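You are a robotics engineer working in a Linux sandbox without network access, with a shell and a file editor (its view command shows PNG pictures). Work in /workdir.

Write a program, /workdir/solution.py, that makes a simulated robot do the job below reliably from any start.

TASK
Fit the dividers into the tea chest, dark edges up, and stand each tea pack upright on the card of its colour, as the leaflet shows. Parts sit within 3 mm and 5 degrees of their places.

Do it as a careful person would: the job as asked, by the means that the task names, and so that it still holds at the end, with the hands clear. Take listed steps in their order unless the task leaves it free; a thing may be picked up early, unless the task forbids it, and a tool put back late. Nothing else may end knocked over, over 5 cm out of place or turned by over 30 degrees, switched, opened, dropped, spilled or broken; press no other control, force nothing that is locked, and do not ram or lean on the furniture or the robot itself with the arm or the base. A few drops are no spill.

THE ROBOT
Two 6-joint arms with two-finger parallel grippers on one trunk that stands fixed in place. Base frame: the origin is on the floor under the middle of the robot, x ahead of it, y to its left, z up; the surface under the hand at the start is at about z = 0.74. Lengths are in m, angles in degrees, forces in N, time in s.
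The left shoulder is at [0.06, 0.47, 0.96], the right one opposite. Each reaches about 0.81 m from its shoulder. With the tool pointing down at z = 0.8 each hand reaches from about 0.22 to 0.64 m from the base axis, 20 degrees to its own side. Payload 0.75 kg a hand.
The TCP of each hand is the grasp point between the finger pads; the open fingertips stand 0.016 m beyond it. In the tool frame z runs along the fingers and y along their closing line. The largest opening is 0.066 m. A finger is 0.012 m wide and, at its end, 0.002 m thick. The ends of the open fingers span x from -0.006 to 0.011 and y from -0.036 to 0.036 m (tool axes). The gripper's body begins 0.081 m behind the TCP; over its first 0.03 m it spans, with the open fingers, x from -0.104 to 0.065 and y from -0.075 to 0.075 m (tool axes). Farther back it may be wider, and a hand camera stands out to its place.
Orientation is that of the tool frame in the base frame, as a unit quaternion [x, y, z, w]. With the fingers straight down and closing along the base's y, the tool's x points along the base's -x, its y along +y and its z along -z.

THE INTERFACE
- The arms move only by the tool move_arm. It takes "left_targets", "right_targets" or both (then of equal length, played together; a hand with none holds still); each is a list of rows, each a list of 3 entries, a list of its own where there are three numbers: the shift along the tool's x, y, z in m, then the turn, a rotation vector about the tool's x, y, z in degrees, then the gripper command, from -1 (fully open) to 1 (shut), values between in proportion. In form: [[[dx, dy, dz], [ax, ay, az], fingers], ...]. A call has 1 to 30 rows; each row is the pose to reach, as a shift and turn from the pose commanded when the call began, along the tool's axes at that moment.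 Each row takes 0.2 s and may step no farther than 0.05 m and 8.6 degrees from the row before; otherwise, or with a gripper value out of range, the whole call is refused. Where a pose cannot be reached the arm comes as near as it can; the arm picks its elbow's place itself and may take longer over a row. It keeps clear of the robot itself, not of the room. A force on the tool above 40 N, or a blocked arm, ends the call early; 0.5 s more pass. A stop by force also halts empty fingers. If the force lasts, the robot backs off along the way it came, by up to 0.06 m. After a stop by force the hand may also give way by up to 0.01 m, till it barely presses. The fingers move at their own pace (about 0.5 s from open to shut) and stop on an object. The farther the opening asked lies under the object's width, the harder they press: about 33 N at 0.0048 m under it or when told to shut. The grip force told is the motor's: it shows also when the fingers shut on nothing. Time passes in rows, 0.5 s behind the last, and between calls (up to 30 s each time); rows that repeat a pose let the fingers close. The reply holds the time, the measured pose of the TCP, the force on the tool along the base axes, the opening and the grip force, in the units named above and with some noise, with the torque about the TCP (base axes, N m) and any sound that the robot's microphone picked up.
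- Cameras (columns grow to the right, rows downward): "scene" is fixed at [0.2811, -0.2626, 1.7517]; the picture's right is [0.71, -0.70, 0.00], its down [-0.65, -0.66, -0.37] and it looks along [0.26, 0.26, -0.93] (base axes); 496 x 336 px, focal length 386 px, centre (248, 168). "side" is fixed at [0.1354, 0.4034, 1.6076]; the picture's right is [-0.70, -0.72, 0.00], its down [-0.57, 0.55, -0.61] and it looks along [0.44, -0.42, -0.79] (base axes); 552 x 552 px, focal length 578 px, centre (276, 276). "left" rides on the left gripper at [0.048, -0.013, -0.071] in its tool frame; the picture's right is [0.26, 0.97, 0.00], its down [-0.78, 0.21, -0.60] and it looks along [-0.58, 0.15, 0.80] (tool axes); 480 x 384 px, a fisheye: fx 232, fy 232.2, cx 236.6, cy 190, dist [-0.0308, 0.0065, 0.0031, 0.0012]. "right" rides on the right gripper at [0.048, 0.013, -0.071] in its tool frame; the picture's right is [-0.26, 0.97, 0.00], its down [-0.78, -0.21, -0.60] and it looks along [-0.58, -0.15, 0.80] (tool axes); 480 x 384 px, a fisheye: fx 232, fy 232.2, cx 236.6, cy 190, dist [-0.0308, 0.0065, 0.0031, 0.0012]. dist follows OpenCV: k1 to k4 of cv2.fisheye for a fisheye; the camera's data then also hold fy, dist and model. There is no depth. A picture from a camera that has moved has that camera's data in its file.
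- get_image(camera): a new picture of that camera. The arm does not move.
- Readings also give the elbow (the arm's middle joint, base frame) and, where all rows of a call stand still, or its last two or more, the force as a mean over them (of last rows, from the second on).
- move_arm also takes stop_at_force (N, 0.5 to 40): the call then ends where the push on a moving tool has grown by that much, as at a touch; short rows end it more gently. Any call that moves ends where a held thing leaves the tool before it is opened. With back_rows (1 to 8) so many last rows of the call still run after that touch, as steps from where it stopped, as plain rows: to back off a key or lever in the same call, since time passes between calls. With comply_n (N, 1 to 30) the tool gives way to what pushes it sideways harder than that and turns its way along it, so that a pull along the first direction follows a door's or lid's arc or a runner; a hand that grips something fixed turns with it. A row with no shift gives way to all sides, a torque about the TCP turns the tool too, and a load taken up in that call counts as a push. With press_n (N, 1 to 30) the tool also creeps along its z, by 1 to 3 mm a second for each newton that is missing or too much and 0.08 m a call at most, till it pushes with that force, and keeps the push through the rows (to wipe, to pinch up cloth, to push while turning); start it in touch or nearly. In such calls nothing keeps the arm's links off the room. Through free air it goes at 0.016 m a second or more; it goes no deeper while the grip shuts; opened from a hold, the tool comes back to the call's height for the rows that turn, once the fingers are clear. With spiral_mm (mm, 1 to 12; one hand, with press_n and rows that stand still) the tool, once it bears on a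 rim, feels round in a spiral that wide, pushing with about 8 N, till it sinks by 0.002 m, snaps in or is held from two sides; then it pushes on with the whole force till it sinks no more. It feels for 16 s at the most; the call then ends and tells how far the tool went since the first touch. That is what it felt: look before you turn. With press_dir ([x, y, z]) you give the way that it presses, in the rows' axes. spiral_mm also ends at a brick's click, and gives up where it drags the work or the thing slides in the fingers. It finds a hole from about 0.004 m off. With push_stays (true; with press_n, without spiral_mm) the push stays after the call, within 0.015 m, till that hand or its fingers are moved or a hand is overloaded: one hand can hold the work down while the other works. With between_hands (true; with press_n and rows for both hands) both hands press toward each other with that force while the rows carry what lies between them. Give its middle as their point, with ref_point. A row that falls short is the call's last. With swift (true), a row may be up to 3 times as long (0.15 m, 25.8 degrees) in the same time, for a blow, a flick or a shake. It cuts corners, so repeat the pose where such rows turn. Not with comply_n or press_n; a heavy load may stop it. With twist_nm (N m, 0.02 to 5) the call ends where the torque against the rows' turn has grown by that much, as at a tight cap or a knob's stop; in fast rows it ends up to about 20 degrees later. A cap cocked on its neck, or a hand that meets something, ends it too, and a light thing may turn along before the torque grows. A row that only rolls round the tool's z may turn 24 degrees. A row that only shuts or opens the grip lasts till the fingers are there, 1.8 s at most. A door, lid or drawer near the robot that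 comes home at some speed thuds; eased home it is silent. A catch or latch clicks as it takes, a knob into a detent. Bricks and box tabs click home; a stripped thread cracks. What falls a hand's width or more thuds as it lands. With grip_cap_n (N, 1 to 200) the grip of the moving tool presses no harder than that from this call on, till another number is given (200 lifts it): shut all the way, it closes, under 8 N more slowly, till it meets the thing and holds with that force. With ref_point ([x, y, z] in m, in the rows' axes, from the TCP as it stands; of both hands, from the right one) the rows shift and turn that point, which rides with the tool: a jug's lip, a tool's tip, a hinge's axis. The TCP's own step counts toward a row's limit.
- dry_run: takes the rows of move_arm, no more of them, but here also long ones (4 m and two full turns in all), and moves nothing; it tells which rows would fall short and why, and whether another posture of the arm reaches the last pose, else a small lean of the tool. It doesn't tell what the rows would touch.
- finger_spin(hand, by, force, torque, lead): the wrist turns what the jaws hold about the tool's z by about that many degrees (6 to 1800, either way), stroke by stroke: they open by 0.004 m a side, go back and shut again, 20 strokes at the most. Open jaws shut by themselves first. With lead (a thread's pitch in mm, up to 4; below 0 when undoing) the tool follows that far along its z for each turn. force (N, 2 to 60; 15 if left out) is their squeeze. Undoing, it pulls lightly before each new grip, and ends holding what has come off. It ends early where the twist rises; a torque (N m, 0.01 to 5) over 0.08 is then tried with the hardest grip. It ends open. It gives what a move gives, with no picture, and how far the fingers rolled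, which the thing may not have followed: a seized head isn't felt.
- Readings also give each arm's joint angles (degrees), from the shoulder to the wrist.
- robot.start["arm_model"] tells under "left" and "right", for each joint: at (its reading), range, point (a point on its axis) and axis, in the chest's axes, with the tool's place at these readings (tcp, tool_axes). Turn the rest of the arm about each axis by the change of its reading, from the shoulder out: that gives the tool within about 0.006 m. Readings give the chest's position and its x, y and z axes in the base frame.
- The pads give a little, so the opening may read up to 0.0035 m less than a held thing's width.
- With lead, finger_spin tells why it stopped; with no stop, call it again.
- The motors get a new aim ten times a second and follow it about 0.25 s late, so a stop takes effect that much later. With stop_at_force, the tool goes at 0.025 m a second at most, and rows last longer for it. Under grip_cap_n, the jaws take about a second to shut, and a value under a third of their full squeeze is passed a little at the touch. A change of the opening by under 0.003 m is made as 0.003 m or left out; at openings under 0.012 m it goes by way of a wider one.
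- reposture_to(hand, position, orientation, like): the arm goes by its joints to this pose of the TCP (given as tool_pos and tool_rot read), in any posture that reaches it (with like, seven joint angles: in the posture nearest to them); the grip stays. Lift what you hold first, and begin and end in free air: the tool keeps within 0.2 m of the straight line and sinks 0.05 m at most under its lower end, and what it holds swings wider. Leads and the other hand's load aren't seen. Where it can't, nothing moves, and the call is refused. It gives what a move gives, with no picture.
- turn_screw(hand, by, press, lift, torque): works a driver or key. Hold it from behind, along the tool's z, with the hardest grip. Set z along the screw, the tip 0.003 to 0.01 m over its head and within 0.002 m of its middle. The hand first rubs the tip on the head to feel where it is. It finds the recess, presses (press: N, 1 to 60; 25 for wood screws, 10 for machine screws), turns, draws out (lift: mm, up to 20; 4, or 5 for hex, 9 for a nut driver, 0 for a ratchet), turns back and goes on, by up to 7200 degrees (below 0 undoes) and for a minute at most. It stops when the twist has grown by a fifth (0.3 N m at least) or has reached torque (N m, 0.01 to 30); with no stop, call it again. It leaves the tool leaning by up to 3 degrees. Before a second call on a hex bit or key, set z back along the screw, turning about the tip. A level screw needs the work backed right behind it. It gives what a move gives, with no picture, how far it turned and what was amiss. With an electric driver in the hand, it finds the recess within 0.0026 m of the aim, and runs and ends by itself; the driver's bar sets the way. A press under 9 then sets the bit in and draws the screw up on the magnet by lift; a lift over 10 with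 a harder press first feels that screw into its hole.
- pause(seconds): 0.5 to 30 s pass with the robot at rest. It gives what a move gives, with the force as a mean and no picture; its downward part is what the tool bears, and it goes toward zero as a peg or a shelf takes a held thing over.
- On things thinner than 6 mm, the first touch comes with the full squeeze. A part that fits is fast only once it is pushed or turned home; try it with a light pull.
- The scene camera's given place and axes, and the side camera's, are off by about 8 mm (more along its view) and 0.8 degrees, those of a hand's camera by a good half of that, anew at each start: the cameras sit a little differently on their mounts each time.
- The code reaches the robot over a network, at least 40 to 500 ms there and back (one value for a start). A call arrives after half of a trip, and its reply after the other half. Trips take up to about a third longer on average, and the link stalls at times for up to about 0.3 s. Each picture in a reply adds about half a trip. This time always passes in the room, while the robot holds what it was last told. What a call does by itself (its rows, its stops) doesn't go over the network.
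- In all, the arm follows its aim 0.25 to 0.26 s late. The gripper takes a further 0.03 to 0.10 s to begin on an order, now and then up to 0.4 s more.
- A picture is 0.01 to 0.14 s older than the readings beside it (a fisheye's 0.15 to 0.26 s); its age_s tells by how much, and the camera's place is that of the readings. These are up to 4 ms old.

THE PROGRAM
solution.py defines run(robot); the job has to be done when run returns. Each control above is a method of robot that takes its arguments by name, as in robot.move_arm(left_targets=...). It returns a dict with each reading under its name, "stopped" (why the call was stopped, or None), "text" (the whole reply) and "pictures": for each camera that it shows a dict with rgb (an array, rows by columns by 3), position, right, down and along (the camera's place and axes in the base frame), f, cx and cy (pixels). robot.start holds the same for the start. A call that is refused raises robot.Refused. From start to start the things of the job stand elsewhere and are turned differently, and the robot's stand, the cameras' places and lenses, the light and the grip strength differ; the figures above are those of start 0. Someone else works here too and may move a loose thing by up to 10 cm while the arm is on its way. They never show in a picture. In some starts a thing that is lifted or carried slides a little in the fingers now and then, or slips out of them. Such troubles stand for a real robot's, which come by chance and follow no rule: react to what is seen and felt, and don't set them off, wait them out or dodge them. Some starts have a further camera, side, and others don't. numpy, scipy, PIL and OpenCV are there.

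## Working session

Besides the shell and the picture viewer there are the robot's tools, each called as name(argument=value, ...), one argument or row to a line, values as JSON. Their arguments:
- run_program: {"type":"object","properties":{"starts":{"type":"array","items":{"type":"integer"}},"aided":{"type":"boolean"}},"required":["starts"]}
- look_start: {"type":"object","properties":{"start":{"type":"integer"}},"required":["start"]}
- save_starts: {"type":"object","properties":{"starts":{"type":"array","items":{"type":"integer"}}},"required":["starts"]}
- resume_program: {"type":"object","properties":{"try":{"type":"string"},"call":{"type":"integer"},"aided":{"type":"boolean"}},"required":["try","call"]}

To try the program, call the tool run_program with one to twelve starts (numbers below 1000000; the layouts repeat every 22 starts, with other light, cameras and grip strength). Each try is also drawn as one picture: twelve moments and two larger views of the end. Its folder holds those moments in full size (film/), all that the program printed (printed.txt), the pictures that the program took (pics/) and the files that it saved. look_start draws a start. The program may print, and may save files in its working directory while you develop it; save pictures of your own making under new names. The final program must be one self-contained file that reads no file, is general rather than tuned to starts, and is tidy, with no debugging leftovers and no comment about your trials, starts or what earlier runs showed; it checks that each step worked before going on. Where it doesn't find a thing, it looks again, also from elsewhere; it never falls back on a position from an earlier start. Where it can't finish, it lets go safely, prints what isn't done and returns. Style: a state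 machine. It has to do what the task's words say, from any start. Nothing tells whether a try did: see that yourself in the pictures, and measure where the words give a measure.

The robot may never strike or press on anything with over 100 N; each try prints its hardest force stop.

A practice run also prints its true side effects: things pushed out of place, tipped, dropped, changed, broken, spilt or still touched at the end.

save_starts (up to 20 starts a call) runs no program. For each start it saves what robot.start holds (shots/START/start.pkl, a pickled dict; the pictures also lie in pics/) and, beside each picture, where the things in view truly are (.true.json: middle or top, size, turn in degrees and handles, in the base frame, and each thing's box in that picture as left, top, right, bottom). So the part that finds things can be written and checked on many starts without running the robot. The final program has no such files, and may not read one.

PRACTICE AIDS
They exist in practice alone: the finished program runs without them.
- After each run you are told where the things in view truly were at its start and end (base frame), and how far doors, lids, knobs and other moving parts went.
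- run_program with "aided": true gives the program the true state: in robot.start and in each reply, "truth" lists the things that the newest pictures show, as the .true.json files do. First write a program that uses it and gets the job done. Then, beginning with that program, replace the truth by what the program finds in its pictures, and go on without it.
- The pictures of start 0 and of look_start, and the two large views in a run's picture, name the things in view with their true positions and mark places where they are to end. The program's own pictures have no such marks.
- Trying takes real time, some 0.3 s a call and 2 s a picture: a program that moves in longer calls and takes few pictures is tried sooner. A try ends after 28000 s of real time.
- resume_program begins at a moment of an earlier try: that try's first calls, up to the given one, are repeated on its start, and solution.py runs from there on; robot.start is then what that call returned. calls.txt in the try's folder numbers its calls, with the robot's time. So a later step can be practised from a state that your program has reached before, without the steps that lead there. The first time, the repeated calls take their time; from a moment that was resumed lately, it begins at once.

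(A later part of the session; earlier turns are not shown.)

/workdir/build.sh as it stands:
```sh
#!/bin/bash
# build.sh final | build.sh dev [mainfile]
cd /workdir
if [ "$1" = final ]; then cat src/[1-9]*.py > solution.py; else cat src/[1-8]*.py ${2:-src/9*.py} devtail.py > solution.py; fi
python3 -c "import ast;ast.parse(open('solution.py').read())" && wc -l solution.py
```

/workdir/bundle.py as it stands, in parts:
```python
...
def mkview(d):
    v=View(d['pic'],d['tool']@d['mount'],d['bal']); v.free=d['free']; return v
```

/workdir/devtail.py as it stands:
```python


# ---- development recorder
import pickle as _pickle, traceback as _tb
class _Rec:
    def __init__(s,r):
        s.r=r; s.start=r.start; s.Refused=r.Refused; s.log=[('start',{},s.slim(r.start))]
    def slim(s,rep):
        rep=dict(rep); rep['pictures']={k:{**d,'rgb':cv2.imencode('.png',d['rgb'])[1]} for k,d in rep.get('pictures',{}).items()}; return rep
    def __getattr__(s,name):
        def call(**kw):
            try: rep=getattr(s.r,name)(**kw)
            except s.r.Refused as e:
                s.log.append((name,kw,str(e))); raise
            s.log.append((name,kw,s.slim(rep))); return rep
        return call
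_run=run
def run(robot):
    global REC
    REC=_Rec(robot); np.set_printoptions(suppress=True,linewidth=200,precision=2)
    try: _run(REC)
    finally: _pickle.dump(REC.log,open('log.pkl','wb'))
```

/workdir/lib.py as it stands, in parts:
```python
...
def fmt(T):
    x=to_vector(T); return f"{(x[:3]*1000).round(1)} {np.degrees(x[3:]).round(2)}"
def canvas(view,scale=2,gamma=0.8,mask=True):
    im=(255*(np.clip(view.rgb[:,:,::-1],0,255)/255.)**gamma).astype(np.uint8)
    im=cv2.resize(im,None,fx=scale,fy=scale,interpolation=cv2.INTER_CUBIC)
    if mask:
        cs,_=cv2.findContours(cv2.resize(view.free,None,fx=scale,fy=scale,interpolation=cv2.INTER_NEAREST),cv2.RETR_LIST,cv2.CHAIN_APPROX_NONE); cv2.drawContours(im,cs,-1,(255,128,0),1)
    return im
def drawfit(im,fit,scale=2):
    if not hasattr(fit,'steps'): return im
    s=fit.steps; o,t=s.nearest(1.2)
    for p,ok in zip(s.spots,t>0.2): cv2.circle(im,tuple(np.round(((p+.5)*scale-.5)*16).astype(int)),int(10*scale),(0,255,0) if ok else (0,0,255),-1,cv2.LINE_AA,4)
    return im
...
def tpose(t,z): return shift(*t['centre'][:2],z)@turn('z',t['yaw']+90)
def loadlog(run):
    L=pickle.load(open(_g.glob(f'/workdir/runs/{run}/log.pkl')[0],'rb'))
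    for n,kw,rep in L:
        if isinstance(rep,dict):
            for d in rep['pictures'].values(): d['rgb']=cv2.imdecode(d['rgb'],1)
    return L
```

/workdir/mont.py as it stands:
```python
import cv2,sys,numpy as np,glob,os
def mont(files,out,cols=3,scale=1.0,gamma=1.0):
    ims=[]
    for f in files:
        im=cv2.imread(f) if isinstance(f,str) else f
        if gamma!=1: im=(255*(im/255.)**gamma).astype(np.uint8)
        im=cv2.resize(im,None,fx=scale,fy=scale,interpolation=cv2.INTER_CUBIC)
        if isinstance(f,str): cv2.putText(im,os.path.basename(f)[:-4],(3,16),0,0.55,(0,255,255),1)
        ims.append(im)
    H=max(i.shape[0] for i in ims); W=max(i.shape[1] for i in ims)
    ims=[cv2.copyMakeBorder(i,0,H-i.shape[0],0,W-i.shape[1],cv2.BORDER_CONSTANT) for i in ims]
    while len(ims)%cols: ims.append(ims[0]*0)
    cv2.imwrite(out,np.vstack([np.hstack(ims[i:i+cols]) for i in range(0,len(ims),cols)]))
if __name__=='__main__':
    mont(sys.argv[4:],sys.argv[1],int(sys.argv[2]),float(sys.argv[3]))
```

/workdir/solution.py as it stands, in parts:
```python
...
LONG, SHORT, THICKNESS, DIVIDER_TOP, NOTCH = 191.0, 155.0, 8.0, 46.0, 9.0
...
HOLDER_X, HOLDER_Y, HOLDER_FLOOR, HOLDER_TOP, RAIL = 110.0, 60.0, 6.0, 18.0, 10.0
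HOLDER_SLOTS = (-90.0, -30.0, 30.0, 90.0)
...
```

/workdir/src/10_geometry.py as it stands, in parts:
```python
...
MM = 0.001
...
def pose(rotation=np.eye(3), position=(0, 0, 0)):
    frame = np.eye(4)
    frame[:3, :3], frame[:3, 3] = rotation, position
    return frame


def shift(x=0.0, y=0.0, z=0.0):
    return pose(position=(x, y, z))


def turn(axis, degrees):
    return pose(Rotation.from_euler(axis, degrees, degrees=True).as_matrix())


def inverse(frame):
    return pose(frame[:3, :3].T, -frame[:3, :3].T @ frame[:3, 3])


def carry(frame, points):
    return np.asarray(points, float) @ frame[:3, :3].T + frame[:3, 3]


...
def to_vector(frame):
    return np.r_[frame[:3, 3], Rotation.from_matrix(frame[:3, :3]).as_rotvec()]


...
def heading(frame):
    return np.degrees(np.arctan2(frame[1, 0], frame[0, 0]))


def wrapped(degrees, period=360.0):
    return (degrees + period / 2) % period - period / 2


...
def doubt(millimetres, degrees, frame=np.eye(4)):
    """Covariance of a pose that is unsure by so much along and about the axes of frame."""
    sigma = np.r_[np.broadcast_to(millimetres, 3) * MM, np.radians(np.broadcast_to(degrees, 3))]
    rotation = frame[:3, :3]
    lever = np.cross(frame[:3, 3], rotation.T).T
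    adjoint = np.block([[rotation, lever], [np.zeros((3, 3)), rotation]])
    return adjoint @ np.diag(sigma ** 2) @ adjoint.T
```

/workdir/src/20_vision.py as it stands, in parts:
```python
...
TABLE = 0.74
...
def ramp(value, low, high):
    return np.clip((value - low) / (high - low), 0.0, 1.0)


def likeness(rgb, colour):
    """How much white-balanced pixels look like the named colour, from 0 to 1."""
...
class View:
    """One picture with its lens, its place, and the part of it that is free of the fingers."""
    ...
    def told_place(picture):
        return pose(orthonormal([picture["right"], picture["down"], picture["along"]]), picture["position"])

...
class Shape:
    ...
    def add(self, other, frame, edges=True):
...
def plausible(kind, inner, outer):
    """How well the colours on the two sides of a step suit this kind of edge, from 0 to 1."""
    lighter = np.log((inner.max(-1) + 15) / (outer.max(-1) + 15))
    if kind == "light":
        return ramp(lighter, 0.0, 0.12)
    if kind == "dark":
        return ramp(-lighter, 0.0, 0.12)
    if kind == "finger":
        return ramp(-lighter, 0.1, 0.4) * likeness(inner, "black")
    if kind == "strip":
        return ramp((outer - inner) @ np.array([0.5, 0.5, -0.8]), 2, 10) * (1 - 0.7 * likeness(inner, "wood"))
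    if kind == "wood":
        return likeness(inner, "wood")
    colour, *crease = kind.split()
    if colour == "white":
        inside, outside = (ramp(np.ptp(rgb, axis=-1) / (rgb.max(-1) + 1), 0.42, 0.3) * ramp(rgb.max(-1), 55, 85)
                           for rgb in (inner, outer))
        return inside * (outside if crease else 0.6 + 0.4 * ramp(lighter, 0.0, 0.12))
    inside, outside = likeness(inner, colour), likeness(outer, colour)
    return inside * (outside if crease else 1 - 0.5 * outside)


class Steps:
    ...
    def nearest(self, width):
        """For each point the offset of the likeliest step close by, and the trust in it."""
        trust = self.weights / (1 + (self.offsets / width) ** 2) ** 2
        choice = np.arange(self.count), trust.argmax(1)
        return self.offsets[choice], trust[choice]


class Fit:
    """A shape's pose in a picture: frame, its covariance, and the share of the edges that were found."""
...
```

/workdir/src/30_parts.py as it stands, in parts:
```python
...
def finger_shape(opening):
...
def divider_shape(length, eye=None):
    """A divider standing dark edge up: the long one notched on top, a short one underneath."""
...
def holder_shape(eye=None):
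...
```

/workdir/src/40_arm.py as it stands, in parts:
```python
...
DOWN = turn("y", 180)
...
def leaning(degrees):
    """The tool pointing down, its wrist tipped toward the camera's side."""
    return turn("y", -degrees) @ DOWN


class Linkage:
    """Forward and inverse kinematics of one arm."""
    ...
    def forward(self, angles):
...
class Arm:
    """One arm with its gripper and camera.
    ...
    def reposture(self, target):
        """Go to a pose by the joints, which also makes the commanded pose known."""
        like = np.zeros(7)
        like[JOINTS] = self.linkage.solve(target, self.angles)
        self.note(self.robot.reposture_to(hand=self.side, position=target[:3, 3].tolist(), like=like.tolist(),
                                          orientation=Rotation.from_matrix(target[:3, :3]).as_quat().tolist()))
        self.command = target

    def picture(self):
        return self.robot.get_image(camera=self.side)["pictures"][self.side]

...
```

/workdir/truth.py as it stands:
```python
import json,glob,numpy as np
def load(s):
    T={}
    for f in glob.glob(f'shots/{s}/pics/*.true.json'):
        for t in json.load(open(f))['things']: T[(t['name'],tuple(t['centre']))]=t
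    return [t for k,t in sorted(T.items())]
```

View /workdir/v/m.png

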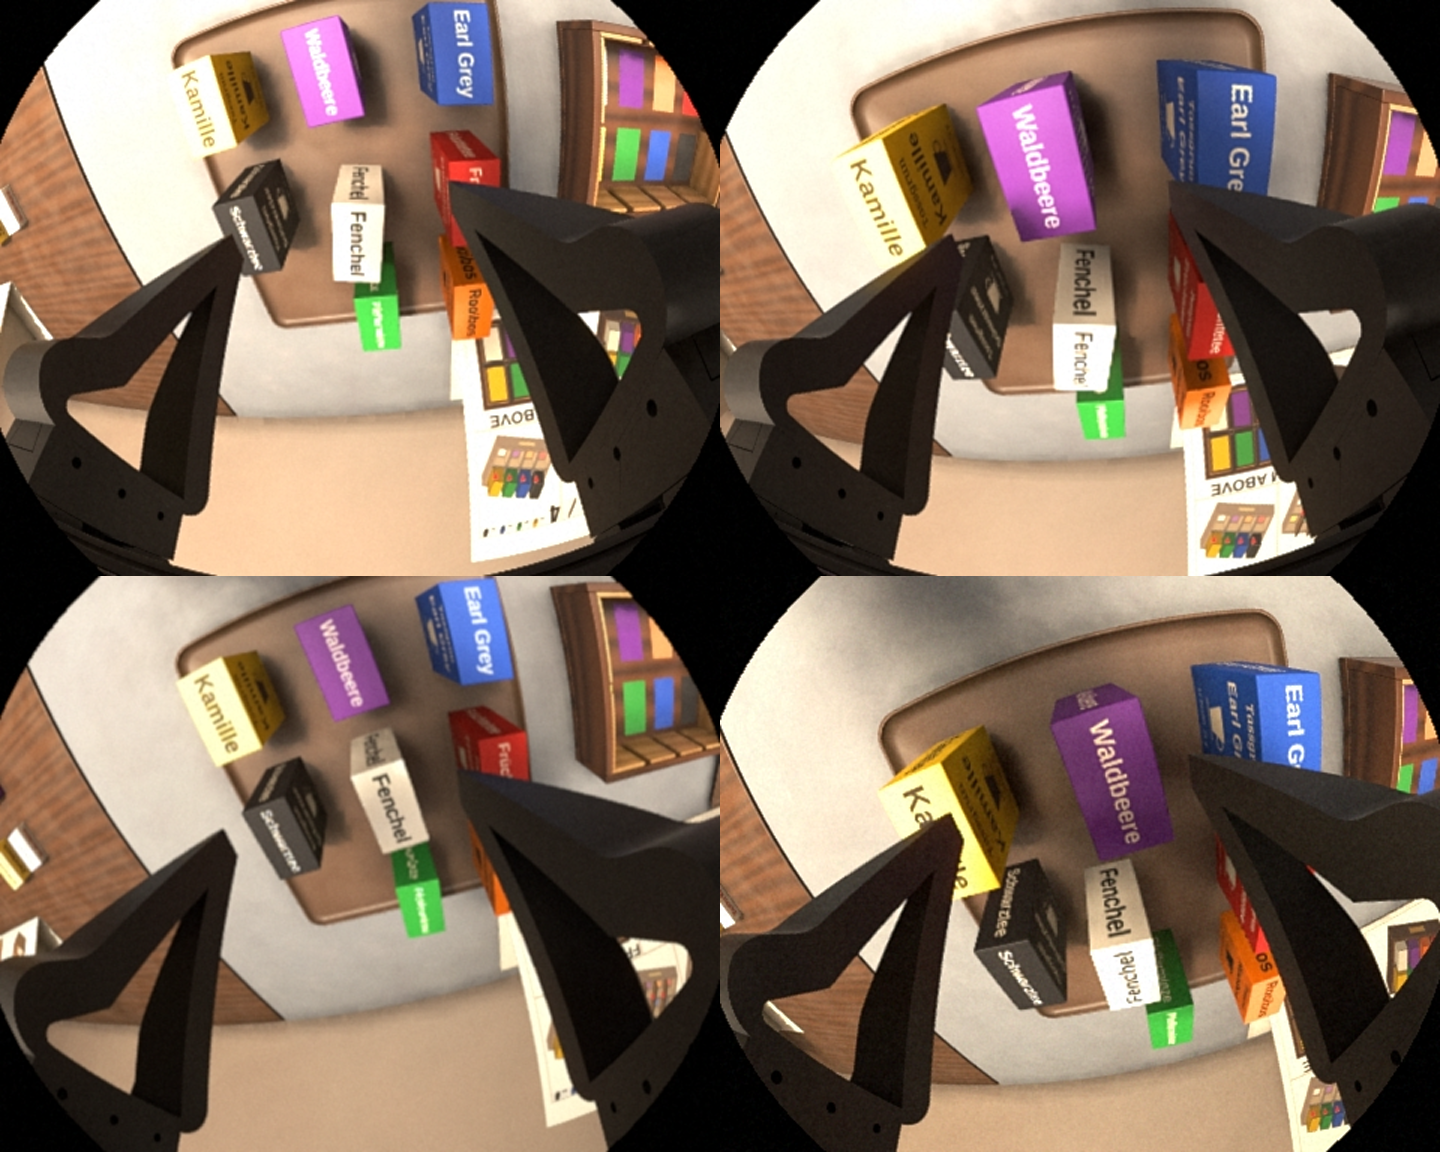

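```bash
cd /workdir && cat > t_off.py <<'E'
from bundle import *
import truth
from scipy.optimize import least_squares
V=pickle.load(open('views.pkl','rb')); D={}
def hs(eye):
    shape=holder_shape()
    for x in HOLDER_SLOTS:
        F=shift(x*MM,0,HOLDER_FLOOR*MM)@turn('z',90)
        shape.add(divider_shape(LONG if x>80 else SHORT,carry(inverse(F),eye)),F)
    return shape
for i,d in enumerate(V):
    T={t['name']:t for t in truth.load(d['start'])}
    if i%9>=5: W=tpose(T['tea chest'],TABLE); o=chest_shape;k=0
    elif d['side']=='left': W=tpose(T['long divider'],TABLE+.004)@shift(-0.09); o=hs;k=1
    else: continue
    f=Fit(mkview(d),o,W,doubt(10,3,inverse(W)@d['tool']))
    D.setdefault((d['start'],d['side']),[]).append((k,W,inverse(d['tool'])@f.frame,d['q'],d['tool']))
pickle.dump(D,open('off.pkl','wb'))
for (s,side),obs in D.items():
    L=Linkage(pickle.load(open(f'shots/{s}/start.pkl','rb')),side)
    def res(x,show=False):
        r=[]
        for k,W,M,q,tool in obs:
            Wk=W@shift(x[6+3*k]*MM,x[7+3*k]*MM,x[12]*MM)@turn('z',x[8+3*k])
            true=Wk@inverse(M); pred=L.forward(q+x[:6])[0]
            e=np.r_[(true[:3,3]-pred[:3,3])/MM,np.degrees(to_vector(true@inverse(pred))[3:])]
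            if show: print('    ',k,e)
            r.append(e*[1,1,1,5,5,5])
        return np.r_[np.ravel(r),x[:6]/2,x[6:]/20]
    r=least_squares(res,np.zeros(13)); print(s,side,r.x); res(r.x,True)
E
python3 t_off.py
```

```text
0 left [-0.33 -0.17  0.9   0.46  0.04 -1.4  -1.16 -0.37 -0.68 -2.87 -0.68 -1.37 -6.62]
     1 [-0.33 -3.08 -0.05  0.18  0.31 -0.03]
     1 [ 0.29  1.5  -0.29 -0.15 -0.17  0.02]
     1 [ 0.2   1.55 -0.3  -0.05 -0.33  0.05]
     1 [ 0.85  0.99 -0.1  -0.1  -0.13  0.05]
     1 [-1.01 -0.95 -0.04  0.02  0.09 -0.02]
     0 [-0.47 -0.31  0.69  0.16  0.1  -0.1 ]
     0 [-0.05 -1.57 -0.48  0.03  0.19  0.06]
     0 [ 0.34  1.4  -0.05 -0.07 -0.12  0.07]
     0 [ 0.18  0.49  0.63  0.22 -0.06 -0.05]
0 right [ 0.83  0.49 -0.91 -2.91 -1.32  0.16  9.74 -1.82  0.64  0.    0.    0.   -3.11]
     0 [-0.8   0.6  -0.04 -0.08  0.02  0.07]
     0 [-0.08  1.89 -0.62  0.09 -0.19 -0.02]
     0 [ 0.91 -2.2   0.35  0.05  0.17 -0.06]
     0 [-0.06 -0.29  0.32 -0.09 -0.01  0.04]
11 left [-0.36 -0.24  0.32  1.58  0.66 -2.41 -1.03 -1.55  0.23 -2.96 -1.02  0.29 -5.11]
     1 [ 0.41 -2.3   0.06  0.03  0.16  0.05]
     1 [ 0.07  1.15 -0.16 -0.13  0.13 -0.05]
     1 [ 0.05  0.29 -0.04 -0.09  0.14 -0.03]
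     1 [-0.11  1.42 -0.84 -0.03  0.04  0.01]
     1 [-0.41 -0.55  0.03  0.02  0.15  0.01]
     0 [-0.39 -0.26  0.49  0.02 -0.14 -0.01]
     0 [ 0.19 -1.91 -0.    0.   -0.06  0.04]
     0 [ 0.25  1.8   0.07 -0.09 -0.18 -0.06]
     0 [-0.05  0.37  0.4  -0.05 -0.12  0.01]
11 right [ 0.2  -0.15 -0.14 -0.65 -0.31  1.87  1.69 -0.73 -0.31  0.    0.    0.    1.79]
     0 [ 0.01 -0.04  0.07  0.09 -0.13 -0.03]
     0 [ 0.07  0.26 -0.16 -0.09 -0.16  0.01]
     0 [-0.26 -0.14  0.12  0.    0.21  0.01]
     0 [ 0.17 -0.09 -0.04  0.03  0.07  0.  ]
2 left [ 0.83  0.12  0.08 -1.92 -2.09  1.19  8.7  -0.05 -0.2   7.82 -1.03  0.1  -9.21]
     1 [-1.09 -3.4  -1.32  0.38  0.38  0.04]
     1 [ 0.87  1.38 -0.35  0.11 -0.03 -0.02]
     1 [ 0.51  0.32 -0.14  0.1   0.01 -0.01]
     1 [ 0.88  1.94 -0.7   0.17 -0.03 -0.  ]
     1 [-1.19 -0.23 -0.34  0.25  0.08  0.01]
     0 [-0.61 -0.16  1.   -0.09  0.14  0.01]
     0 [-0.71 -2.33  0.48 -0.26  0.19 -0.03]
     0 [ 0.75  2.6   0.35 -0.23 -0.11  0.01]
     0 [ 0.55 -0.1   1.04 -0.34 -0.14 -0.03]
2 right [-0.44  0.25 -0.31  0.63  2.53  1.35 -6.74 -1.48 -0.26  0.    0.    0.   -0.79]
     0 [ 0.09  0.18  0.14 -0.01 -0.05  0.05]
     0 [ 0.25 -0.1  -0.2  -0.18 -0.13 -0.01]
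     0 [-0.08 -0.25 -0.17  0.25  0.24  0.01]
     0 [-0.24  0.18  0.22 -0.   -0.08 -0.04]
9 left [ 0.54  0.07 -0.05 -1.97 -0.18 -0.21  1.65  2.45  0.85  0.11  2.25  1.05  1.39]
     1 [-0.   -0.16 -0.15  0.06  0.02  0.01]
     1 [-0.12 -0.03  0.15 -0.04  0.17 -0.05]
     1 [-0.1  -0.14  0.07  0.03  0.2   0.01]
     1 [0.02 0.17 0.07 0.09 0.09 0.03]
     1 [ 0.21  0.15 -0.05  0.    0.09 -0.02]
     0 [-0.36 -0.17  0.23 -0.07 -0.1  -0.02]
     0 [ 0.5   0.15 -0.08 -0.02 -0.14  0.02]
     0 [-0.03 -0.17 -0.12 -0.1  -0.13 -0.01]
     0 [-0.12  0.18 -0.12 -0.22 -0.06 -0.  ]
9 right [-0.75 -0.58  1.05  3.57  0.75  3.16 -5.46  3.67 -0.08  0.    0.    0.   -8.49]
     0 [-0.23  0.29  0.76  0.02  0.08 -0.01]
     0 [-0.14  2.5  -0.45 -0.05 -0.29 -0.09]
     0 [ 0.37 -2.51 -0.9   0.22  0.16  0.19]
     0 [ 0.01 -0.28  0.61 -0.08  0.11 -0.09]
```

```bash
cd /workdir && cat > t_off2.py <<'E'
from bundle import *
from scipy.optimize import least_squares
D=pickle.load(open('off.pkl','rb')); V=pickle.load(open('views.pkl','rb'))
for (s,side),obs in D.items():
    L=Linkage(pickle.load(open(f'shots/{s}/start.pkl','rb')),side)
    d=[d for d in V if d['start']==s and d['side']==side][0]; told=inverse(d['tool'])@View.told_place(d['pic'])
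    def res(x,show=False):
        r=[]
        for k,W,M,q,tool in obs:
            Wk=W@shift(x[6+3*k]*MM,x[7+3*k]*MM,0)@turn('z',x[8+3*k])
            true=Wk@inverse(M); pred=L.forward(q+x[:6])[0]@shift(*x[12:15]*MM)@turn('xy',x[15:17])
            e=np.r_[(true[:3,3]-pred[:3,3])/MM,np.degrees(to_vector(true@inverse(pred))[3:])]
            r.append(e*[1,1,1,5,5,5])
        if show: print('     max',abs(np.array(r)).max(0)/[1,1,1,5,5,5])
        return np.r_[np.ravel(r),x[:6]/2,x[6:15]/20,x[15:]/1]
    r=least_squares(res,np.zeros(17)); print(s,side,r.x[:6],r.x[6:9],r.x[12:],'mount',(d['mount']-told)[:3,3]/MM); res(r.x,True)
E
python3 t_off2.py
```

```text
0 left [-0.35 -0.28  0.65  0.73  0.39 -0.27] [-2.72  0.49  0.51] [ 1.95 -1.63 -4.62 -0.41  0.08] mount [ 0.66 -0.65  2.73]
     max [0.26 0.26 0.47 0.07 0.12 0.07]
0 right [ 0.77  0.04 -0.32 -2.99 -1.33  0.46] [ 6.13 -3.94  0.29] [ 2.61  1.97 -2.24 -0.05 -0.14] mount [-4.57  2.54  2.08]
     max [0.34 0.29 0.45 0.11 0.11 0.07]
11 left [-0.42 -0.32  0.21  1.54  0.92 -2.51] [-2.89 -0.91  0.18] [ 1.47 -1.7  -4.06  0.02 -0.08] mount [0.4  3.27 7.57]
     max [0.27 0.31 0.49 0.08 0.2  0.04]
11 right [ 0.19 -0.09 -0.01 -0.76 -0.3   1.44] [ 1.12 -1.19  0.14] [ 0.23 -0.01  0.47 -0.22 -0.22] mount [-3.27  3.55  6.19]
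     max [0.26 0.21 0.21 0.05 0.08 0.03]
2 left [ 0.79 -0.41  0.5  -1.89 -2.06  1.33] [ 5.01  1.58 -0.  ] [ 2.35 -1.91 -6.7   0.    0.14] mount [-4.56  6.05 10.73]
     max [0.51 0.58 1.38 0.42 0.3  0.04]
2 right [-0.45  0.12 -0.01  0.66  2.63  1.47] [-7.9  -2.68 -0.4 ] [-0.    0.36 -1.22 -0.04 -0.34] mount [ 5.06  5.74 -1.65]
     max [0.34 0.15 0.2  0.08 0.07 0.04]
9 left [ 0.53  0.06 -0.03 -2.08 -0.18 -0.65] [1.71 2.46 0.41] [ 0.17 -0.03  1.32  0.14 -0.1 ] mount [-4.07  1.75  7.33]
     max [0.29 0.21 0.22 0.15 0.14 0.05]
9 right [-0.88 -0.09 -0.02  3.39  1.58  2.41] [-7.3   3.04  0.6 ] [ 2.5   1.87 -8.02 -0.32 -0.19] mount [-9.12 -1.83 12.09]
     max [0.31 0.18 0.56 0.2  0.13 0.06]
```

```bash
cd /workdir && cat > t_cal.py <<'E'
from lib import *
import glob
ims=[]
for r in sorted(glob.glob('runs/00[89]_*')):
    L=loadlog(r[5:]); S=L[0][2]
    for side in('left','right'):
        told=inverse(pose(Rotation.from_quat(S[side+'_tool_rot']).as_matrix(),S[side+'_tool_pos']))@View.told_place(S['pictures'][side])
        idx=[i for i,(n,kw,rep) in enumerate(L) if n=='get_image' and kw['camera']==side][:3]
        frame,cov=np.eye(4),doubt((4,4,8),0.45,told)
        for i in idx:
            w=L[i-1][2][side+'_width']; v=View(L[i][2]['pictures'][side],told,np.ones(3))
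            f=Fit(v,lambda e:finger_shape(w),frame,cov); frame,cov=f.frame,f.covariance
            g=Fit(v,lambda e:finger_shape(w),np.eye(4),doubt((4,4,8),0.45,told))
            o,t=f.steps.nearest(1.2)
            print(r[5:],side,w,'%.2f %.2f'%(f.quality,np.mean(abs(o[t>.1]))),fmt(f.frame),' alone %.2f'%g.quality,fmt(g.frame))
            if 'start0' in r: ims.append(drawfit(canvas(v,3,0.6),f,3)[330:1050,300:1100])
mont(ims,'v/m.png',3,0.8)
E
python3 t_cal.py
```

```text
008_start0 left 0.035 0.60 0.13 [-0.8  0.3 -3.1] [ 0.37 -0.26 -0.24]  alone 0.60 [-0.8  0.3 -3.1] [ 0.37 -0.26 -0.24]
008_start0 left 0.014 0.34 0.48 [-0.7  0.5 -3.2] [ 0.22 -0.19 -0.15]  alone 0.66 [-2.4  1.6  1.8] [ 0.3  -0.18 -0.13]
008_start0 left 0.0661 0.22 0.41 [-0.8  0.5 -2.9] [ 0.22 -0.21 -0.11]  alone 0.61 [-2.7  1.8  3. ] [ 0.26 -0.16  0.03]
008_start0 right 0.035 0.66 0.12 [ 5.3 -3.1 -3.1] [-0.18  0.24  0.22]  alone 0.66 [ 5.3 -3.1 -3.1] [-0.18  0.24  0.22]
008_start0 right 0.014 0.37 0.64 [ 5.3 -3.2 -2.5] [0.04 0.31 0.61]  alone 0.77 [ 3.6 -4.8  3.6] [-0.16  0.19  0.24]
008_start0 right 0.0661 0.23 0.85 [ 5.1 -3.2 -2.1] [0.08 0.25 0.76]  alone 0.65 [ 5.2 -2.2 -5.1] [-0.21  0.34 -0.  ]
009_start11 left 0.0352 0.56 0.12 [ 0.3 -3.5 -8.7] [ 0.48  0.06 -0.26]  alone 0.56 [ 0.3 -3.5 -8.7] [ 0.48  0.06 -0.26]
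009_start11 left 0.0141 0.24 0.50 [ 0.3 -3.5 -8.5] [ 0.4   0.06 -0.45]  alone 0.66 [-1.6 -2.1 -2.7] [ 0.22  0.05 -0.16]
009_start11 left 0.0655 0.37 0.50 [-0.2 -3.5 -7.5] [ 0.34  0.14 -0.3 ]  alone 0.79 [-2.  -1.9 -1.4] [ 0.47  0.01 -0.21]
009_start11 right 0.0352 0.72 0.12 [ 2.9 -3.7 -5.8] [ 0.39 -0.03 -0.26]  alone 0.72 [ 2.9 -3.7 -5.8] [ 0.39 -0.03 -0.26]
009_start11 right 0.0141 0.73 0.18 [ 2.9 -3.7 -5.9] [ 0.42 -0.04 -0.27]  alone 0.76 [ 2.9 -3.7 -5.9] [ 0.42 -0.04 -0.17]
009_start11 right 0.0655 0.71 0.13 [ 3.1 -3.6 -6.3] [ 0.37 -0.05 -0.39]  alone 0.71 [ 3.2 -3.6 -6.5] [ 0.34 -0.07 -0.36]
009_start2 left 0.035 0.60 0.11 [  4.2  -5.3 -11.2] [ 0.1  -0.27 -0.15]  alone 0.60 [  4.2  -5.3 -11.2] [ 0.1  -0.27 -0.15]
009_start2 left 0.014 0.24 0.44 [  4.3  -5.3 -11. ] [-0.07 -0.24 -0.31]  alone 0.65 [ 4.2 -4.6 -9.4] [ 0.04 -0.18 -0.3 ]
009_start2 left 0.0661 0.33 0.22 [  4.3  -5.4 -11. ] [-0.18 -0.34 -0.68]  alone 0.83 [ 1.3 -3.3 -1.9] [ 0.14 -0.27 -0.04]
009_start2 right 0.035 0.74 0.12 [-5.3 -5.9  0.9] [ 0.27 -0.2  -0.03]  alone 0.74 [-5.3 -5.9  0.9] [ 0.27 -0.2  -0.03]
009_start2 right 0.014 0.62 0.24 [-5.4 -6.   1.3] [ 0.26 -0.23  0.01]  alone 0.63 [-6.1 -6.4  3. ] [ 0.24 -0.22  0.05]
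009_start2 right 0.0658 0.83 0.11 [-5.4 -6.   1.3] [ 0.23 -0.27 -0.03]  alone 0.83 [-5.4 -6.   1.2] [ 0.18 -0.22 -0.09]
009_start9 left 0.0351 0.91 0.11 [ 4.1 -2.  -7. ] [ 0.34  0.04 -0.03]  alone 0.91 [ 4.1 -2.  -7. ] [ 0.34  0.04 -0.03]
009_start9 left 0.0141 0.73 0.22 [ 4.1 -2.1 -7. ] [ 0.25  0.06 -0.1 ]  alone 0.77 [ 4.3 -2.2 -7.8] [-0.    0.12 -0.14]
009_start9 left 0.066 0.82 0.12 [ 4.2 -2.1 -7.2] [ 0.31  0.08 -0.03]  alone 0.82 [ 4.2 -2.1 -7.3] [ 0.33  0.07 -0.03]
009_start9 right 0.0351 0.59 0.16 [  8.9   1.4 -12.7] [-0.06 -0.16  0.11]  alone 0.59 [  8.9   1.4 -12.7] [-0.06 -0.16  0.11]
009_start9 right 0.0141 0.20 0.40 [  8.9   1.4 -12.3] [-0.02 -0.22  0.32]  alone 0.61 [ 7.9 -0.2 -8. ] [ 0.43  0.06 -0.06]
009_start9 right 0.066 0.17 0.21 [  8.9   1.5 -12.2] [-0.01 -0.25  0.49]  alone 0.45 [  8.8   2.5 -14.1] [ 0.01 -0.06 -0.06]
```

View /workdir/v/m.png

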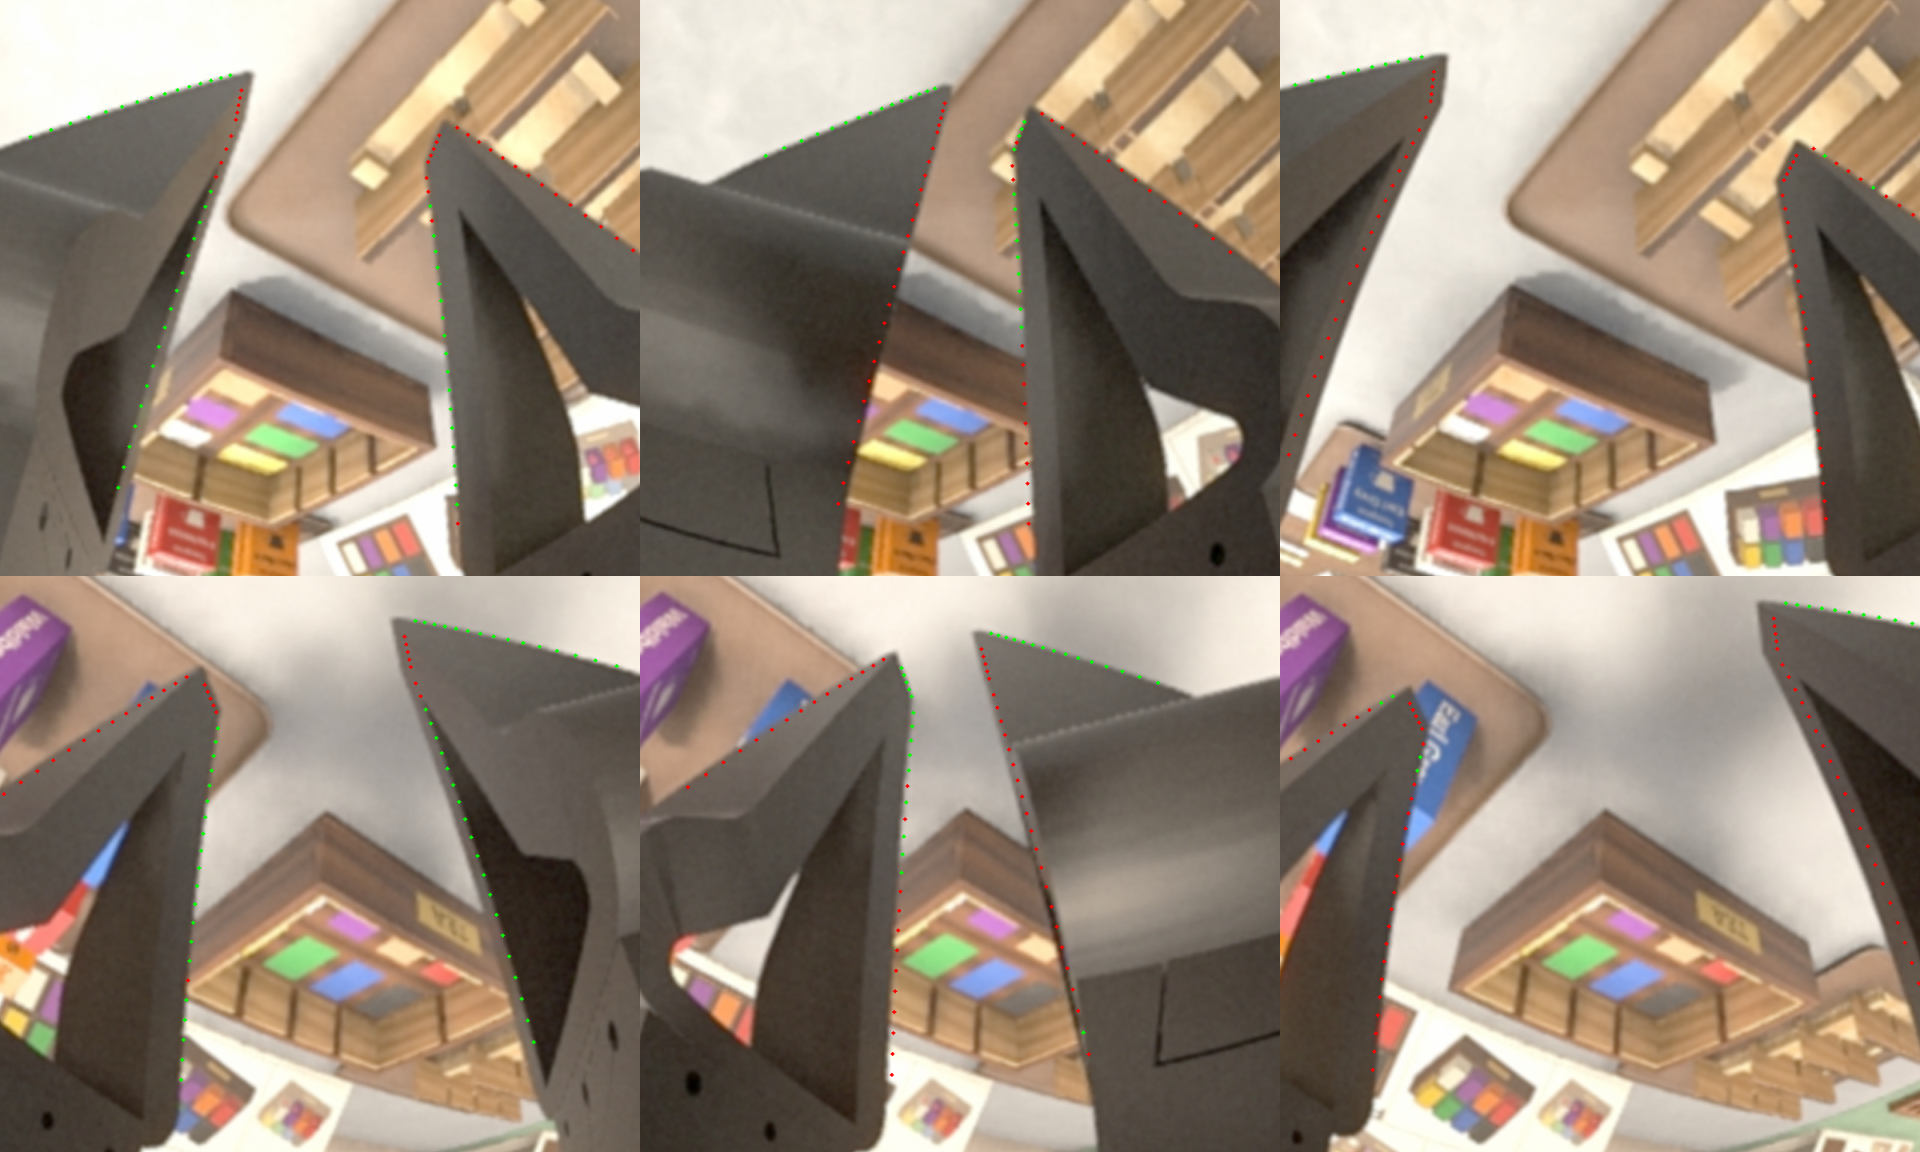

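```bash
cd /workdir && python3 - <<'E'
s=open('src/20_vision.py').read()
s=s.replace('''        return ramp(-lighter, 0.1, 0.4) * likeness(inner, "black")''','''        return ramp(-lighter, 0.1, 0.4) * ramp(inner.max(-1), 130, 90) * ramp(outer.max(-1), 50, 90)''')
open('src/20_vision.py','w').write(s)
E
python3 t_cal.py
```

```text
008_start0 left 0.035 1.00 0.16 [-2.8  1.8  2.6] [ 0.52 -0.35  0.15]  alone 1.00 [-2.8  1.8  2.6] [ 0.52 -0.35  0.15]
008_start0 left 0.014 0.90 0.13 [-2.7  1.8  2.5] [ 0.57 -0.41  0.2 ]  alone 0.90 [-2.6  1.7  2.1] [ 0.4  -0.33 -0.11]
008_start0 left 0.0661 1.00 0.11 [-2.8  1.8  2.6] [ 0.65 -0.43  0.38]  alone 1.00 [-2.8  1.8  2.7] [ 0.51 -0.32  0.3 ]
008_start0 right 0.035 0.94 0.12 [ 3.4 -4.8  4.1] [-0.16  0.24  0.44]  alone 0.94 [ 3.4 -4.8  4.1] [-0.16  0.24  0.44]
008_start0 right 0.014 0.99 0.13 [ 3.4 -4.8  4.1] [-0.1   0.27  0.48]  alone 0.98 [ 3.5 -4.8  3.7] [-0.15  0.21  0.26]
008_start0 right 0.0661 0.93 0.15 [ 3.4 -4.8  4.2] [-0.06  0.31  0.59]  alone 0.93 [ 3.4 -4.8  4.1] [-0.14  0.29  0.52]
009_start11 left 0.0352 0.93 0.09 [-2.3 -1.8 -0.8] [ 0.53 -0.03 -0.2 ]  alone 0.93 [-2.3 -1.8 -0.8] [ 0.53 -0.03 -0.2 ]
009_start11 left 0.0141 0.89 0.17 [-2.3 -1.8 -0.9] [ 0.5  -0.03 -0.25]  alone 0.95 [-1.9 -2.  -1.9] [ 0.36 -0.05 -0.27]
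009_start11 left 0.0655 0.99 0.15 [-2.  -1.9 -1.3] [ 0.53  0.   -0.22]  alone 0.99 [-2.  -1.9 -1.3] [ 0.52  0.03 -0.22]
009_start11 right 0.0352 0.93 0.13 [ 2.9 -3.7 -5.8] [ 0.36 -0.02 -0.32]  alone 0.93 [ 2.9 -3.7 -5.8] [ 0.36 -0.02 -0.32]
009_start11 right 0.0141 0.78 0.16 [ 2.9 -3.7 -5.9] [ 0.38 -0.02 -0.34]  alone 0.78 [ 2.9 -3.7 -5.8] [ 0.42 -0.02 -0.21]
009_start11 right 0.0655 0.99 0.15 [ 3.1 -3.7 -6.3] [ 0.34 -0.06 -0.39]  alone 0.99 [ 3.1 -3.6 -6.4] [ 0.33 -0.1  -0.35]
009_start2 left 0.035 1.00 0.11 [ 1.3 -3.4 -2. ] [ 0.16 -0.34 -0.01]  alone 1.00 [ 1.3 -3.4 -2. ] [ 0.16 -0.34 -0.01]
009_start2 left 0.014 0.89 0.15 [ 1.3 -3.4 -2. ] [ 0.13 -0.4  -0.03]  alone 0.90 [ 1.3 -3.4 -1.9] [ 0.1  -0.33  0.03]
009_start2 left 0.0661 0.99 0.15 [ 1.3 -3.4 -1.9] [ 0.12 -0.43 -0.05]  alone 0.98 [ 1.3 -3.3 -1.9] [ 0.17 -0.36 -0.01]
009_start2 right 0.035 0.90 0.13 [-5.3 -5.9  0.9] [ 0.25 -0.21 -0.1 ]  alone 0.90 [-5.3 -5.9  0.9] [ 0.25 -0.21 -0.1 ]
009_start2 right 0.014 0.59 0.33 [-5.3 -6.   1.1] [ 0.28 -0.23 -0.08]  alone 0.65 [-9.5 -7.6 10.5] [-0.23 -0.33  0.23]
009_start2 right 0.0658 0.99 0.12 [-5.4 -6.   1.3] [ 0.25 -0.25 -0.07]  alone 0.99 [-5.4 -6.   1.2] [ 0.17 -0.19 -0.12]
009_start9 left 0.0351 0.95 0.10 [ 4.1 -2.  -7. ] [ 0.35  0.05 -0.02]  alone 0.95 [ 4.1 -2.  -7. ] [ 0.35  0.05 -0.02]
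009_start9 left 0.0141 0.83 0.24 [ 4.1 -2.1 -7. ] [ 0.24  0.04 -0.12]  alone 0.89 [ 4.3 -2.2 -7.7] [ 0.05  0.01 -0.24]
009_start9 left 0.066 0.99 0.13 [ 4.2 -2.1 -7.2] [ 0.3   0.06 -0.07]  alone 0.99 [ 4.2 -2.1 -7.3] [ 0.35  0.05 -0.01]
009_start9 right 0.0351 0.90 0.15 [ 6.6 -0.7 -4.2] [-0.04 -0.14  0.06]  alone 0.90 [ 6.6 -0.7 -4.2] [-0.04 -0.14  0.06]
009_start9 right 0.0141 0.70 0.14 [ 6.6 -0.7 -4.1] [ 0.03 -0.13  0.1 ]  alone 0.71 [ 6.6 -0.7 -4.2] [ 0.08 -0.07  0.04]
009_start9 right 0.066 0.91 0.13 [ 6.7 -0.6 -4.5] [ 0.04 -0.14  0.15]  alone 0.91 [ 6.7 -0.6 -4.6] [-0.05 -0.16  0.13]
```

```bash
cd /workdir && cat > t_lay.py <<'E'
from lib import *
import truth
for s in range(22):
    T={t['name']:tpose(t,TABLE) for t in truth.load(s)}
    if 'tea chest' not in T: print(s,'no chest'); continue
    C=T['tea chest']; f=lambda F:'%4.0f %4.0f %3.0f'%(F[0,3]/MM,F[1,3]/MM,wrapped(heading(F),180))
    print('%2d'%s,f(C),'|',' | '.join(n[:5]+' '+(f(inverse(C)@T[n]) if n in T else ' '*13) for n in('divider tray','tea tray','white tea pack')),'||',' | '.join(n[:3]+' '+(f(T[n]) if n in T else ' '*13) for n in('long divider','orange tea pack','green tea pack')))
S=pickle.load(open('shots/0/start.pkl','rb')); L=Linkage(S,'left'); print(L.limits,L.points,L.axes,L.zero)
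E
python3 t_lay.py
```

```text
 0  516  -15   7 | divid   41  283   1 | tea t               | white   66 -297 -11 || lon  591  281   8 | ora  688 -207   6 | gre  699 -289   4
 1  503    6  -2 | divid   45  295   0 | tea t   46 -295   0 | white   46 -295   3 || lon  628  297  -2 | ora  643 -212  -3 | gre  640 -294  -5
 2  494  -77  -9 | divid               | tea t   44 -296   0 | white   54 -283 -36 || lon  647  193 -11 | ora  605 -311 -10 | gre  592 -392 -12
3 no chest
 4  522  -10   9 | divid   35  288   3 | tea t               | white   48 -294   3 || lon  580  294  12 | ora  702 -196   8 | gre  715 -277   6
 5  502  -45  -6 | divid   45  294   0 | tea t   45 -295   0 | white   45 -295   3 || lon  648  236  -6 | ora  626 -273  -7 | gre  617 -354  -9
 6  506  -44  -5 | divid   45  295   0 | tea t   45 -295   0 | white   45 -295   3 || lon  647  240  -5 | ora  633 -269  -6 | gre  626 -351  -8
 7  530   25 -10 | divid   46  296   0 | tea t               | white   19 -302 -62 || lon  696  295 -10 | ora  637 -210 -11 | gre  622 -291 -13
 8  493    7  -2 | divid   41  270  -1 | tea t   45 -295   0 | white   45 -295   3 || lon  613  272  -3 | ora  632 -211  -3 | gre  630 -293  -5
 9  509   15  -3 | divid   40  314  -1 | tea t   47 -295   0 | white   67 -315  -2 || lon  635  322  -4 | ora  646 -205  -4 | gre  642 -287  -6
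10  530   12   3 | divid               | tea t               | white   55 -289 -15 || lon  630  312   3 | ora  687 -194   2 | gre  691 -276   0
11  502   30   3 | divid               | tea t               | white   40 -294   2 || lon  602  330   3 | ora  657 -177   1 | gre  659 -259  -1
12  497  -25  -3 | divid   46  295   0 | tea t   46 -295   0 | white   70 -306 -74 || lon  628  264  -3 | ora  633 -245  -4 | gre  629 -327  -6
13  529   -6   0 | divid   40  332   0 | tea t   45 -295   0 | white   45 -295   3 || lon  639  325   0 | ora  676 -219  -1 | gre  676 -301  -3
14 no chest
15  505  -19  -3 | divid               | tea t   45 -295   0 | white   52 -304   9 || lon  630  308  -1 | ora  640 -240  -4 | gre  636 -322  -6
16  497  -67  -1 | divid   43  296   0 | tea t   48 -294   0 | white   56 -278 -11 || lon  615  227  -1 | ora  642 -281  -2 | gre  642 -363  -4
17  527    3 -15 | divid               | tea t   35 -294  -3 | white   32 -306  -4 || lon  698  231 -16 | ora  607 -244 -19 | gre  582 -322 -21
18  505  -74   0 | divid   34  320   1 | tea t   47 -295   0 | white   47 -295   3 || lon  609  248   1 | ora  653 -287  -1 | gre  654 -369  -3
19  524  -32  -5 | divid   38  330  -2 | tea t   46 -295   0 | white   46 -295   3 || lon  660  284  -7 | ora  653 -257  -6 | gre  646 -339  -8
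20  513  -31  -6 | divid               | tea t   42 -295   0 | white   42 -295   3 || lon  654  265  -4 | ora  635 -259  -7 | gre  626 -340  -9
21  533   19 -10 | divid               | tea t   43 -295   0 | white   53 -281  15 || lon  688  260  -9 | ora  639 -217 -11 | gre  625 -298 -13
[[-175.  175.]
 [-104.   70.]
 [   2.  178.]
 [-175.  175.]
 [-105.  126.]
 [-175.  175.]] [[0.06 0.47 0.91]
 [0.06 0.47 0.96]
 [0.15 0.39 1.24]
 [0.3  0.25 1.21]
 [0.37 0.19 1.2 ]
 [0.37 0.19 1.09]] [[ 0.    0.   -1.  ]
 [ 0.67  0.75  0.  ]
 [ 0.67  0.75  0.  ]
 [-0.74  0.66  0.13]
 [ 0.67  0.75 -0.  ]
 [ 0.02 -0.01  1.  ]] [41.84 12.9  84.79  0.05 83.49 41.8 ]
```

```bash
cd /workdir && ls runs/008_start0 runs/008_start0/film && cat > exp3.py <<'E'

def run(robot):
    R=Arm(robot,'right'); L=Arm(robot,'left'); L.reposture(shift(0.22,0.62,1.0)@DOWN)
    R.reposture(shift(0.3,-0.03,0.92)@DOWN)
    seen=set()
    for name,z,yaw,leans,y in(('push',0.785,0,(0,15,30),-0.02),('pack',0.822,0,(10,20,30,40),0.02),('pack',0.822,0,(20,35),-0.08),('wall',0.785,90,(0,30),-0.02)):
        for lean in leans:
            out=[]
            for x in(0.28,0.26,0.24,0.22,0.20,0.18):
                G=shift(x,y,z)@turn('z',yaw)@leaning(lean)@shift(-.0035,0,-.016); s=to_vector(inverse(R.command)@G)
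                t=robot.dry_run(right_targets=[[s[:3].tolist(),np.degrees(s[3:]).tolist(),-1]])['text']
                key=''.join(c for c in t if not c.isdigit())
                if key not in seen: seen.add(key); print('NEW',t)
                out.append(len(t))
            print(name,y,lean,out)
    R.reposture(shift(0.3,-0.1,0.95)@turn('z',150)@DOWN); R.picture()
    R.reposture(shift(0.22,-0.25,0.88)@turn('z',90)@DOWN); R.picture()
E
./build.sh dev exp3.py
```

```text
runs/008_start0:
calls.txt
film
film.png
log.pkl
pics
printed.txt
solution.py

runs/008_start0/film:
00_0s.png
01_5s.png
02_24s.png
03_36s.png
04_47s.png
05_58s.png
06_75s.png
07_86s.png
08_97s.png
09_109s.png
10_128s.png
11_137s.png
703 solution.py
```

run_program(
  starts=[0],
  aided=true,
)

```text
start 0: the program ran to its end; ended at 16 s after 72 calls; force stops 0; side effects: none; picture: runs/012_start0/film.png
truly, at the start (base frame, m): long divider middle [0.591, 0.281, 0.773], turned -82.0 degrees; short divider middle [0.413, 0.256, 0.773], turned -82.0 degrees; short divider middle [0.472, 0.265, 0.773], turned -82.0 degrees; short divider middle [0.531, 0.273, 0.773], turned -82.0 degrees; black tea pack middle [0.608, -0.383, 0.785], turned -82.0 degrees; blue tea pack middle [0.486, -0.233, 0.785], turned -86.0 degrees; green tea pack middle [0.699, -0.289, 0.785], turned -86.0 degrees; yellow tea pack middle [0.507, -0.396, 0.785], turned -83.0 degrees; red tea pack middle [0.587, -0.22, 0.785], turned -85.0 degrees; orange tea pack middle [0.688, -0.207, 0.785], turned -84.0 degrees; purple tea pack middle [0.497, -0.315, 0.785], turned -81.0 degrees; white tea pack middle [0.618, -0.302, 0.785], turned -94.0 degrees; divider holder middle [0.502, 0.269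, 0.753], turned -82.0 degrees; divider tray middle [0.522, 0.271, 0.746], turned -82.0 degrees; tea chest middle [0.516, -0.015, 0.77], turned -83.0 degrees
truly, at the end (base frame, m): long divider middle [0.591, 0.281, 0.773], turned -82.0 degrees; short divider middle [0.413, 0.256, 0.773], turned -82.0 degrees; short divider middle [0.472, 0.265, 0.773], turned -82.0 degrees; short divider middle [0.531, 0.273, 0.773], turned -82.0 degrees; black tea pack middle [0.608, -0.383, 0.785], turned -82.0 degrees; blue tea pack middle [0.486, -0.233, 0.785], turned -86.0 degrees; green tea pack middle [0.699, -0.289, 0.785], turned -86.0 degrees; yellow tea pack middle [0.507, -0.396, 0.785], turned -83.0 degrees; red tea pack middle [0.587, -0.22, 0.785], turned -85.0 degrees; orange tea pack middle [0.688, -0.207, 0.785], turned -84.0 degrees; purple tea pack middle [0.497, -0.315, 0.785], turned -81.0 degrees; white tea pack middle [0.618, -0.302, 0.785], turned -94.0 degrees; breakfast tray middle [0.364, 0.742, 0.749], turned -83.0 degrees; tea chest middle [0.516, -0.015, 0.77], turned -83.0 degrees; tea tray middle [0.598, -0.302, 0.746], turned -83.0 degrees
NEW every row is in reach
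NEW right hand would fall short: row 1 (row 1: the arm would meet the robot's body; short by 0.016 m and 0.0 degrees; no clear posture reaches the last pose from here)
push -0.02 0 [21, 21, 21, 21, 21, 163]
NEW right hand would fall short: row 1 (row 1: the arm would meet the robot's body; short by 0.007 m and 1.0 degrees; no clear posture reaches the last pose from here; it does with the tool turned by [0.0, 15.0, 0.0] degrees about the base axes)
push -0.02 15 [21, 21, 21, 21, 241, 163]
push -0.02 30 [21, 21, 21, 241, 162, 163]
pack 0.02 10 [21, 21, 21, 21, 21, 163]
pack 0.02 20 [21, 21, 21, 21, 21, 163]
pack 0.02 30 [21, 21, 21, 21, 21, 163]
pack 0.02 40 [21, 21, 21, 21, 21, 163]
pack -0.08 20 [21, 21, 21, 21, 21, 163]
pack -0.08 35 [21, 21, 21, 21, 21, 163]
wall -0.02 0 [21, 21, 21, 242, 164, 164]
NEW right hand would fall short: row 1 (row 1: the arm would meet the robot's body; short by 0.023 m and 15.0 degrees; no clear posture reaches the last pose from here; it does with the tool turned by [-21.0, 18.0, 11.0] degrees about the base axes)
wall -0.02 30 [21, 21, 21, 245, 164, 164]
```

```bash
cd /workdir && python3 mont.py v/m.png 2 1.3 $(ls runs/012_start0/pics/*right.png | tail -2)
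```

```text
(no output)
```

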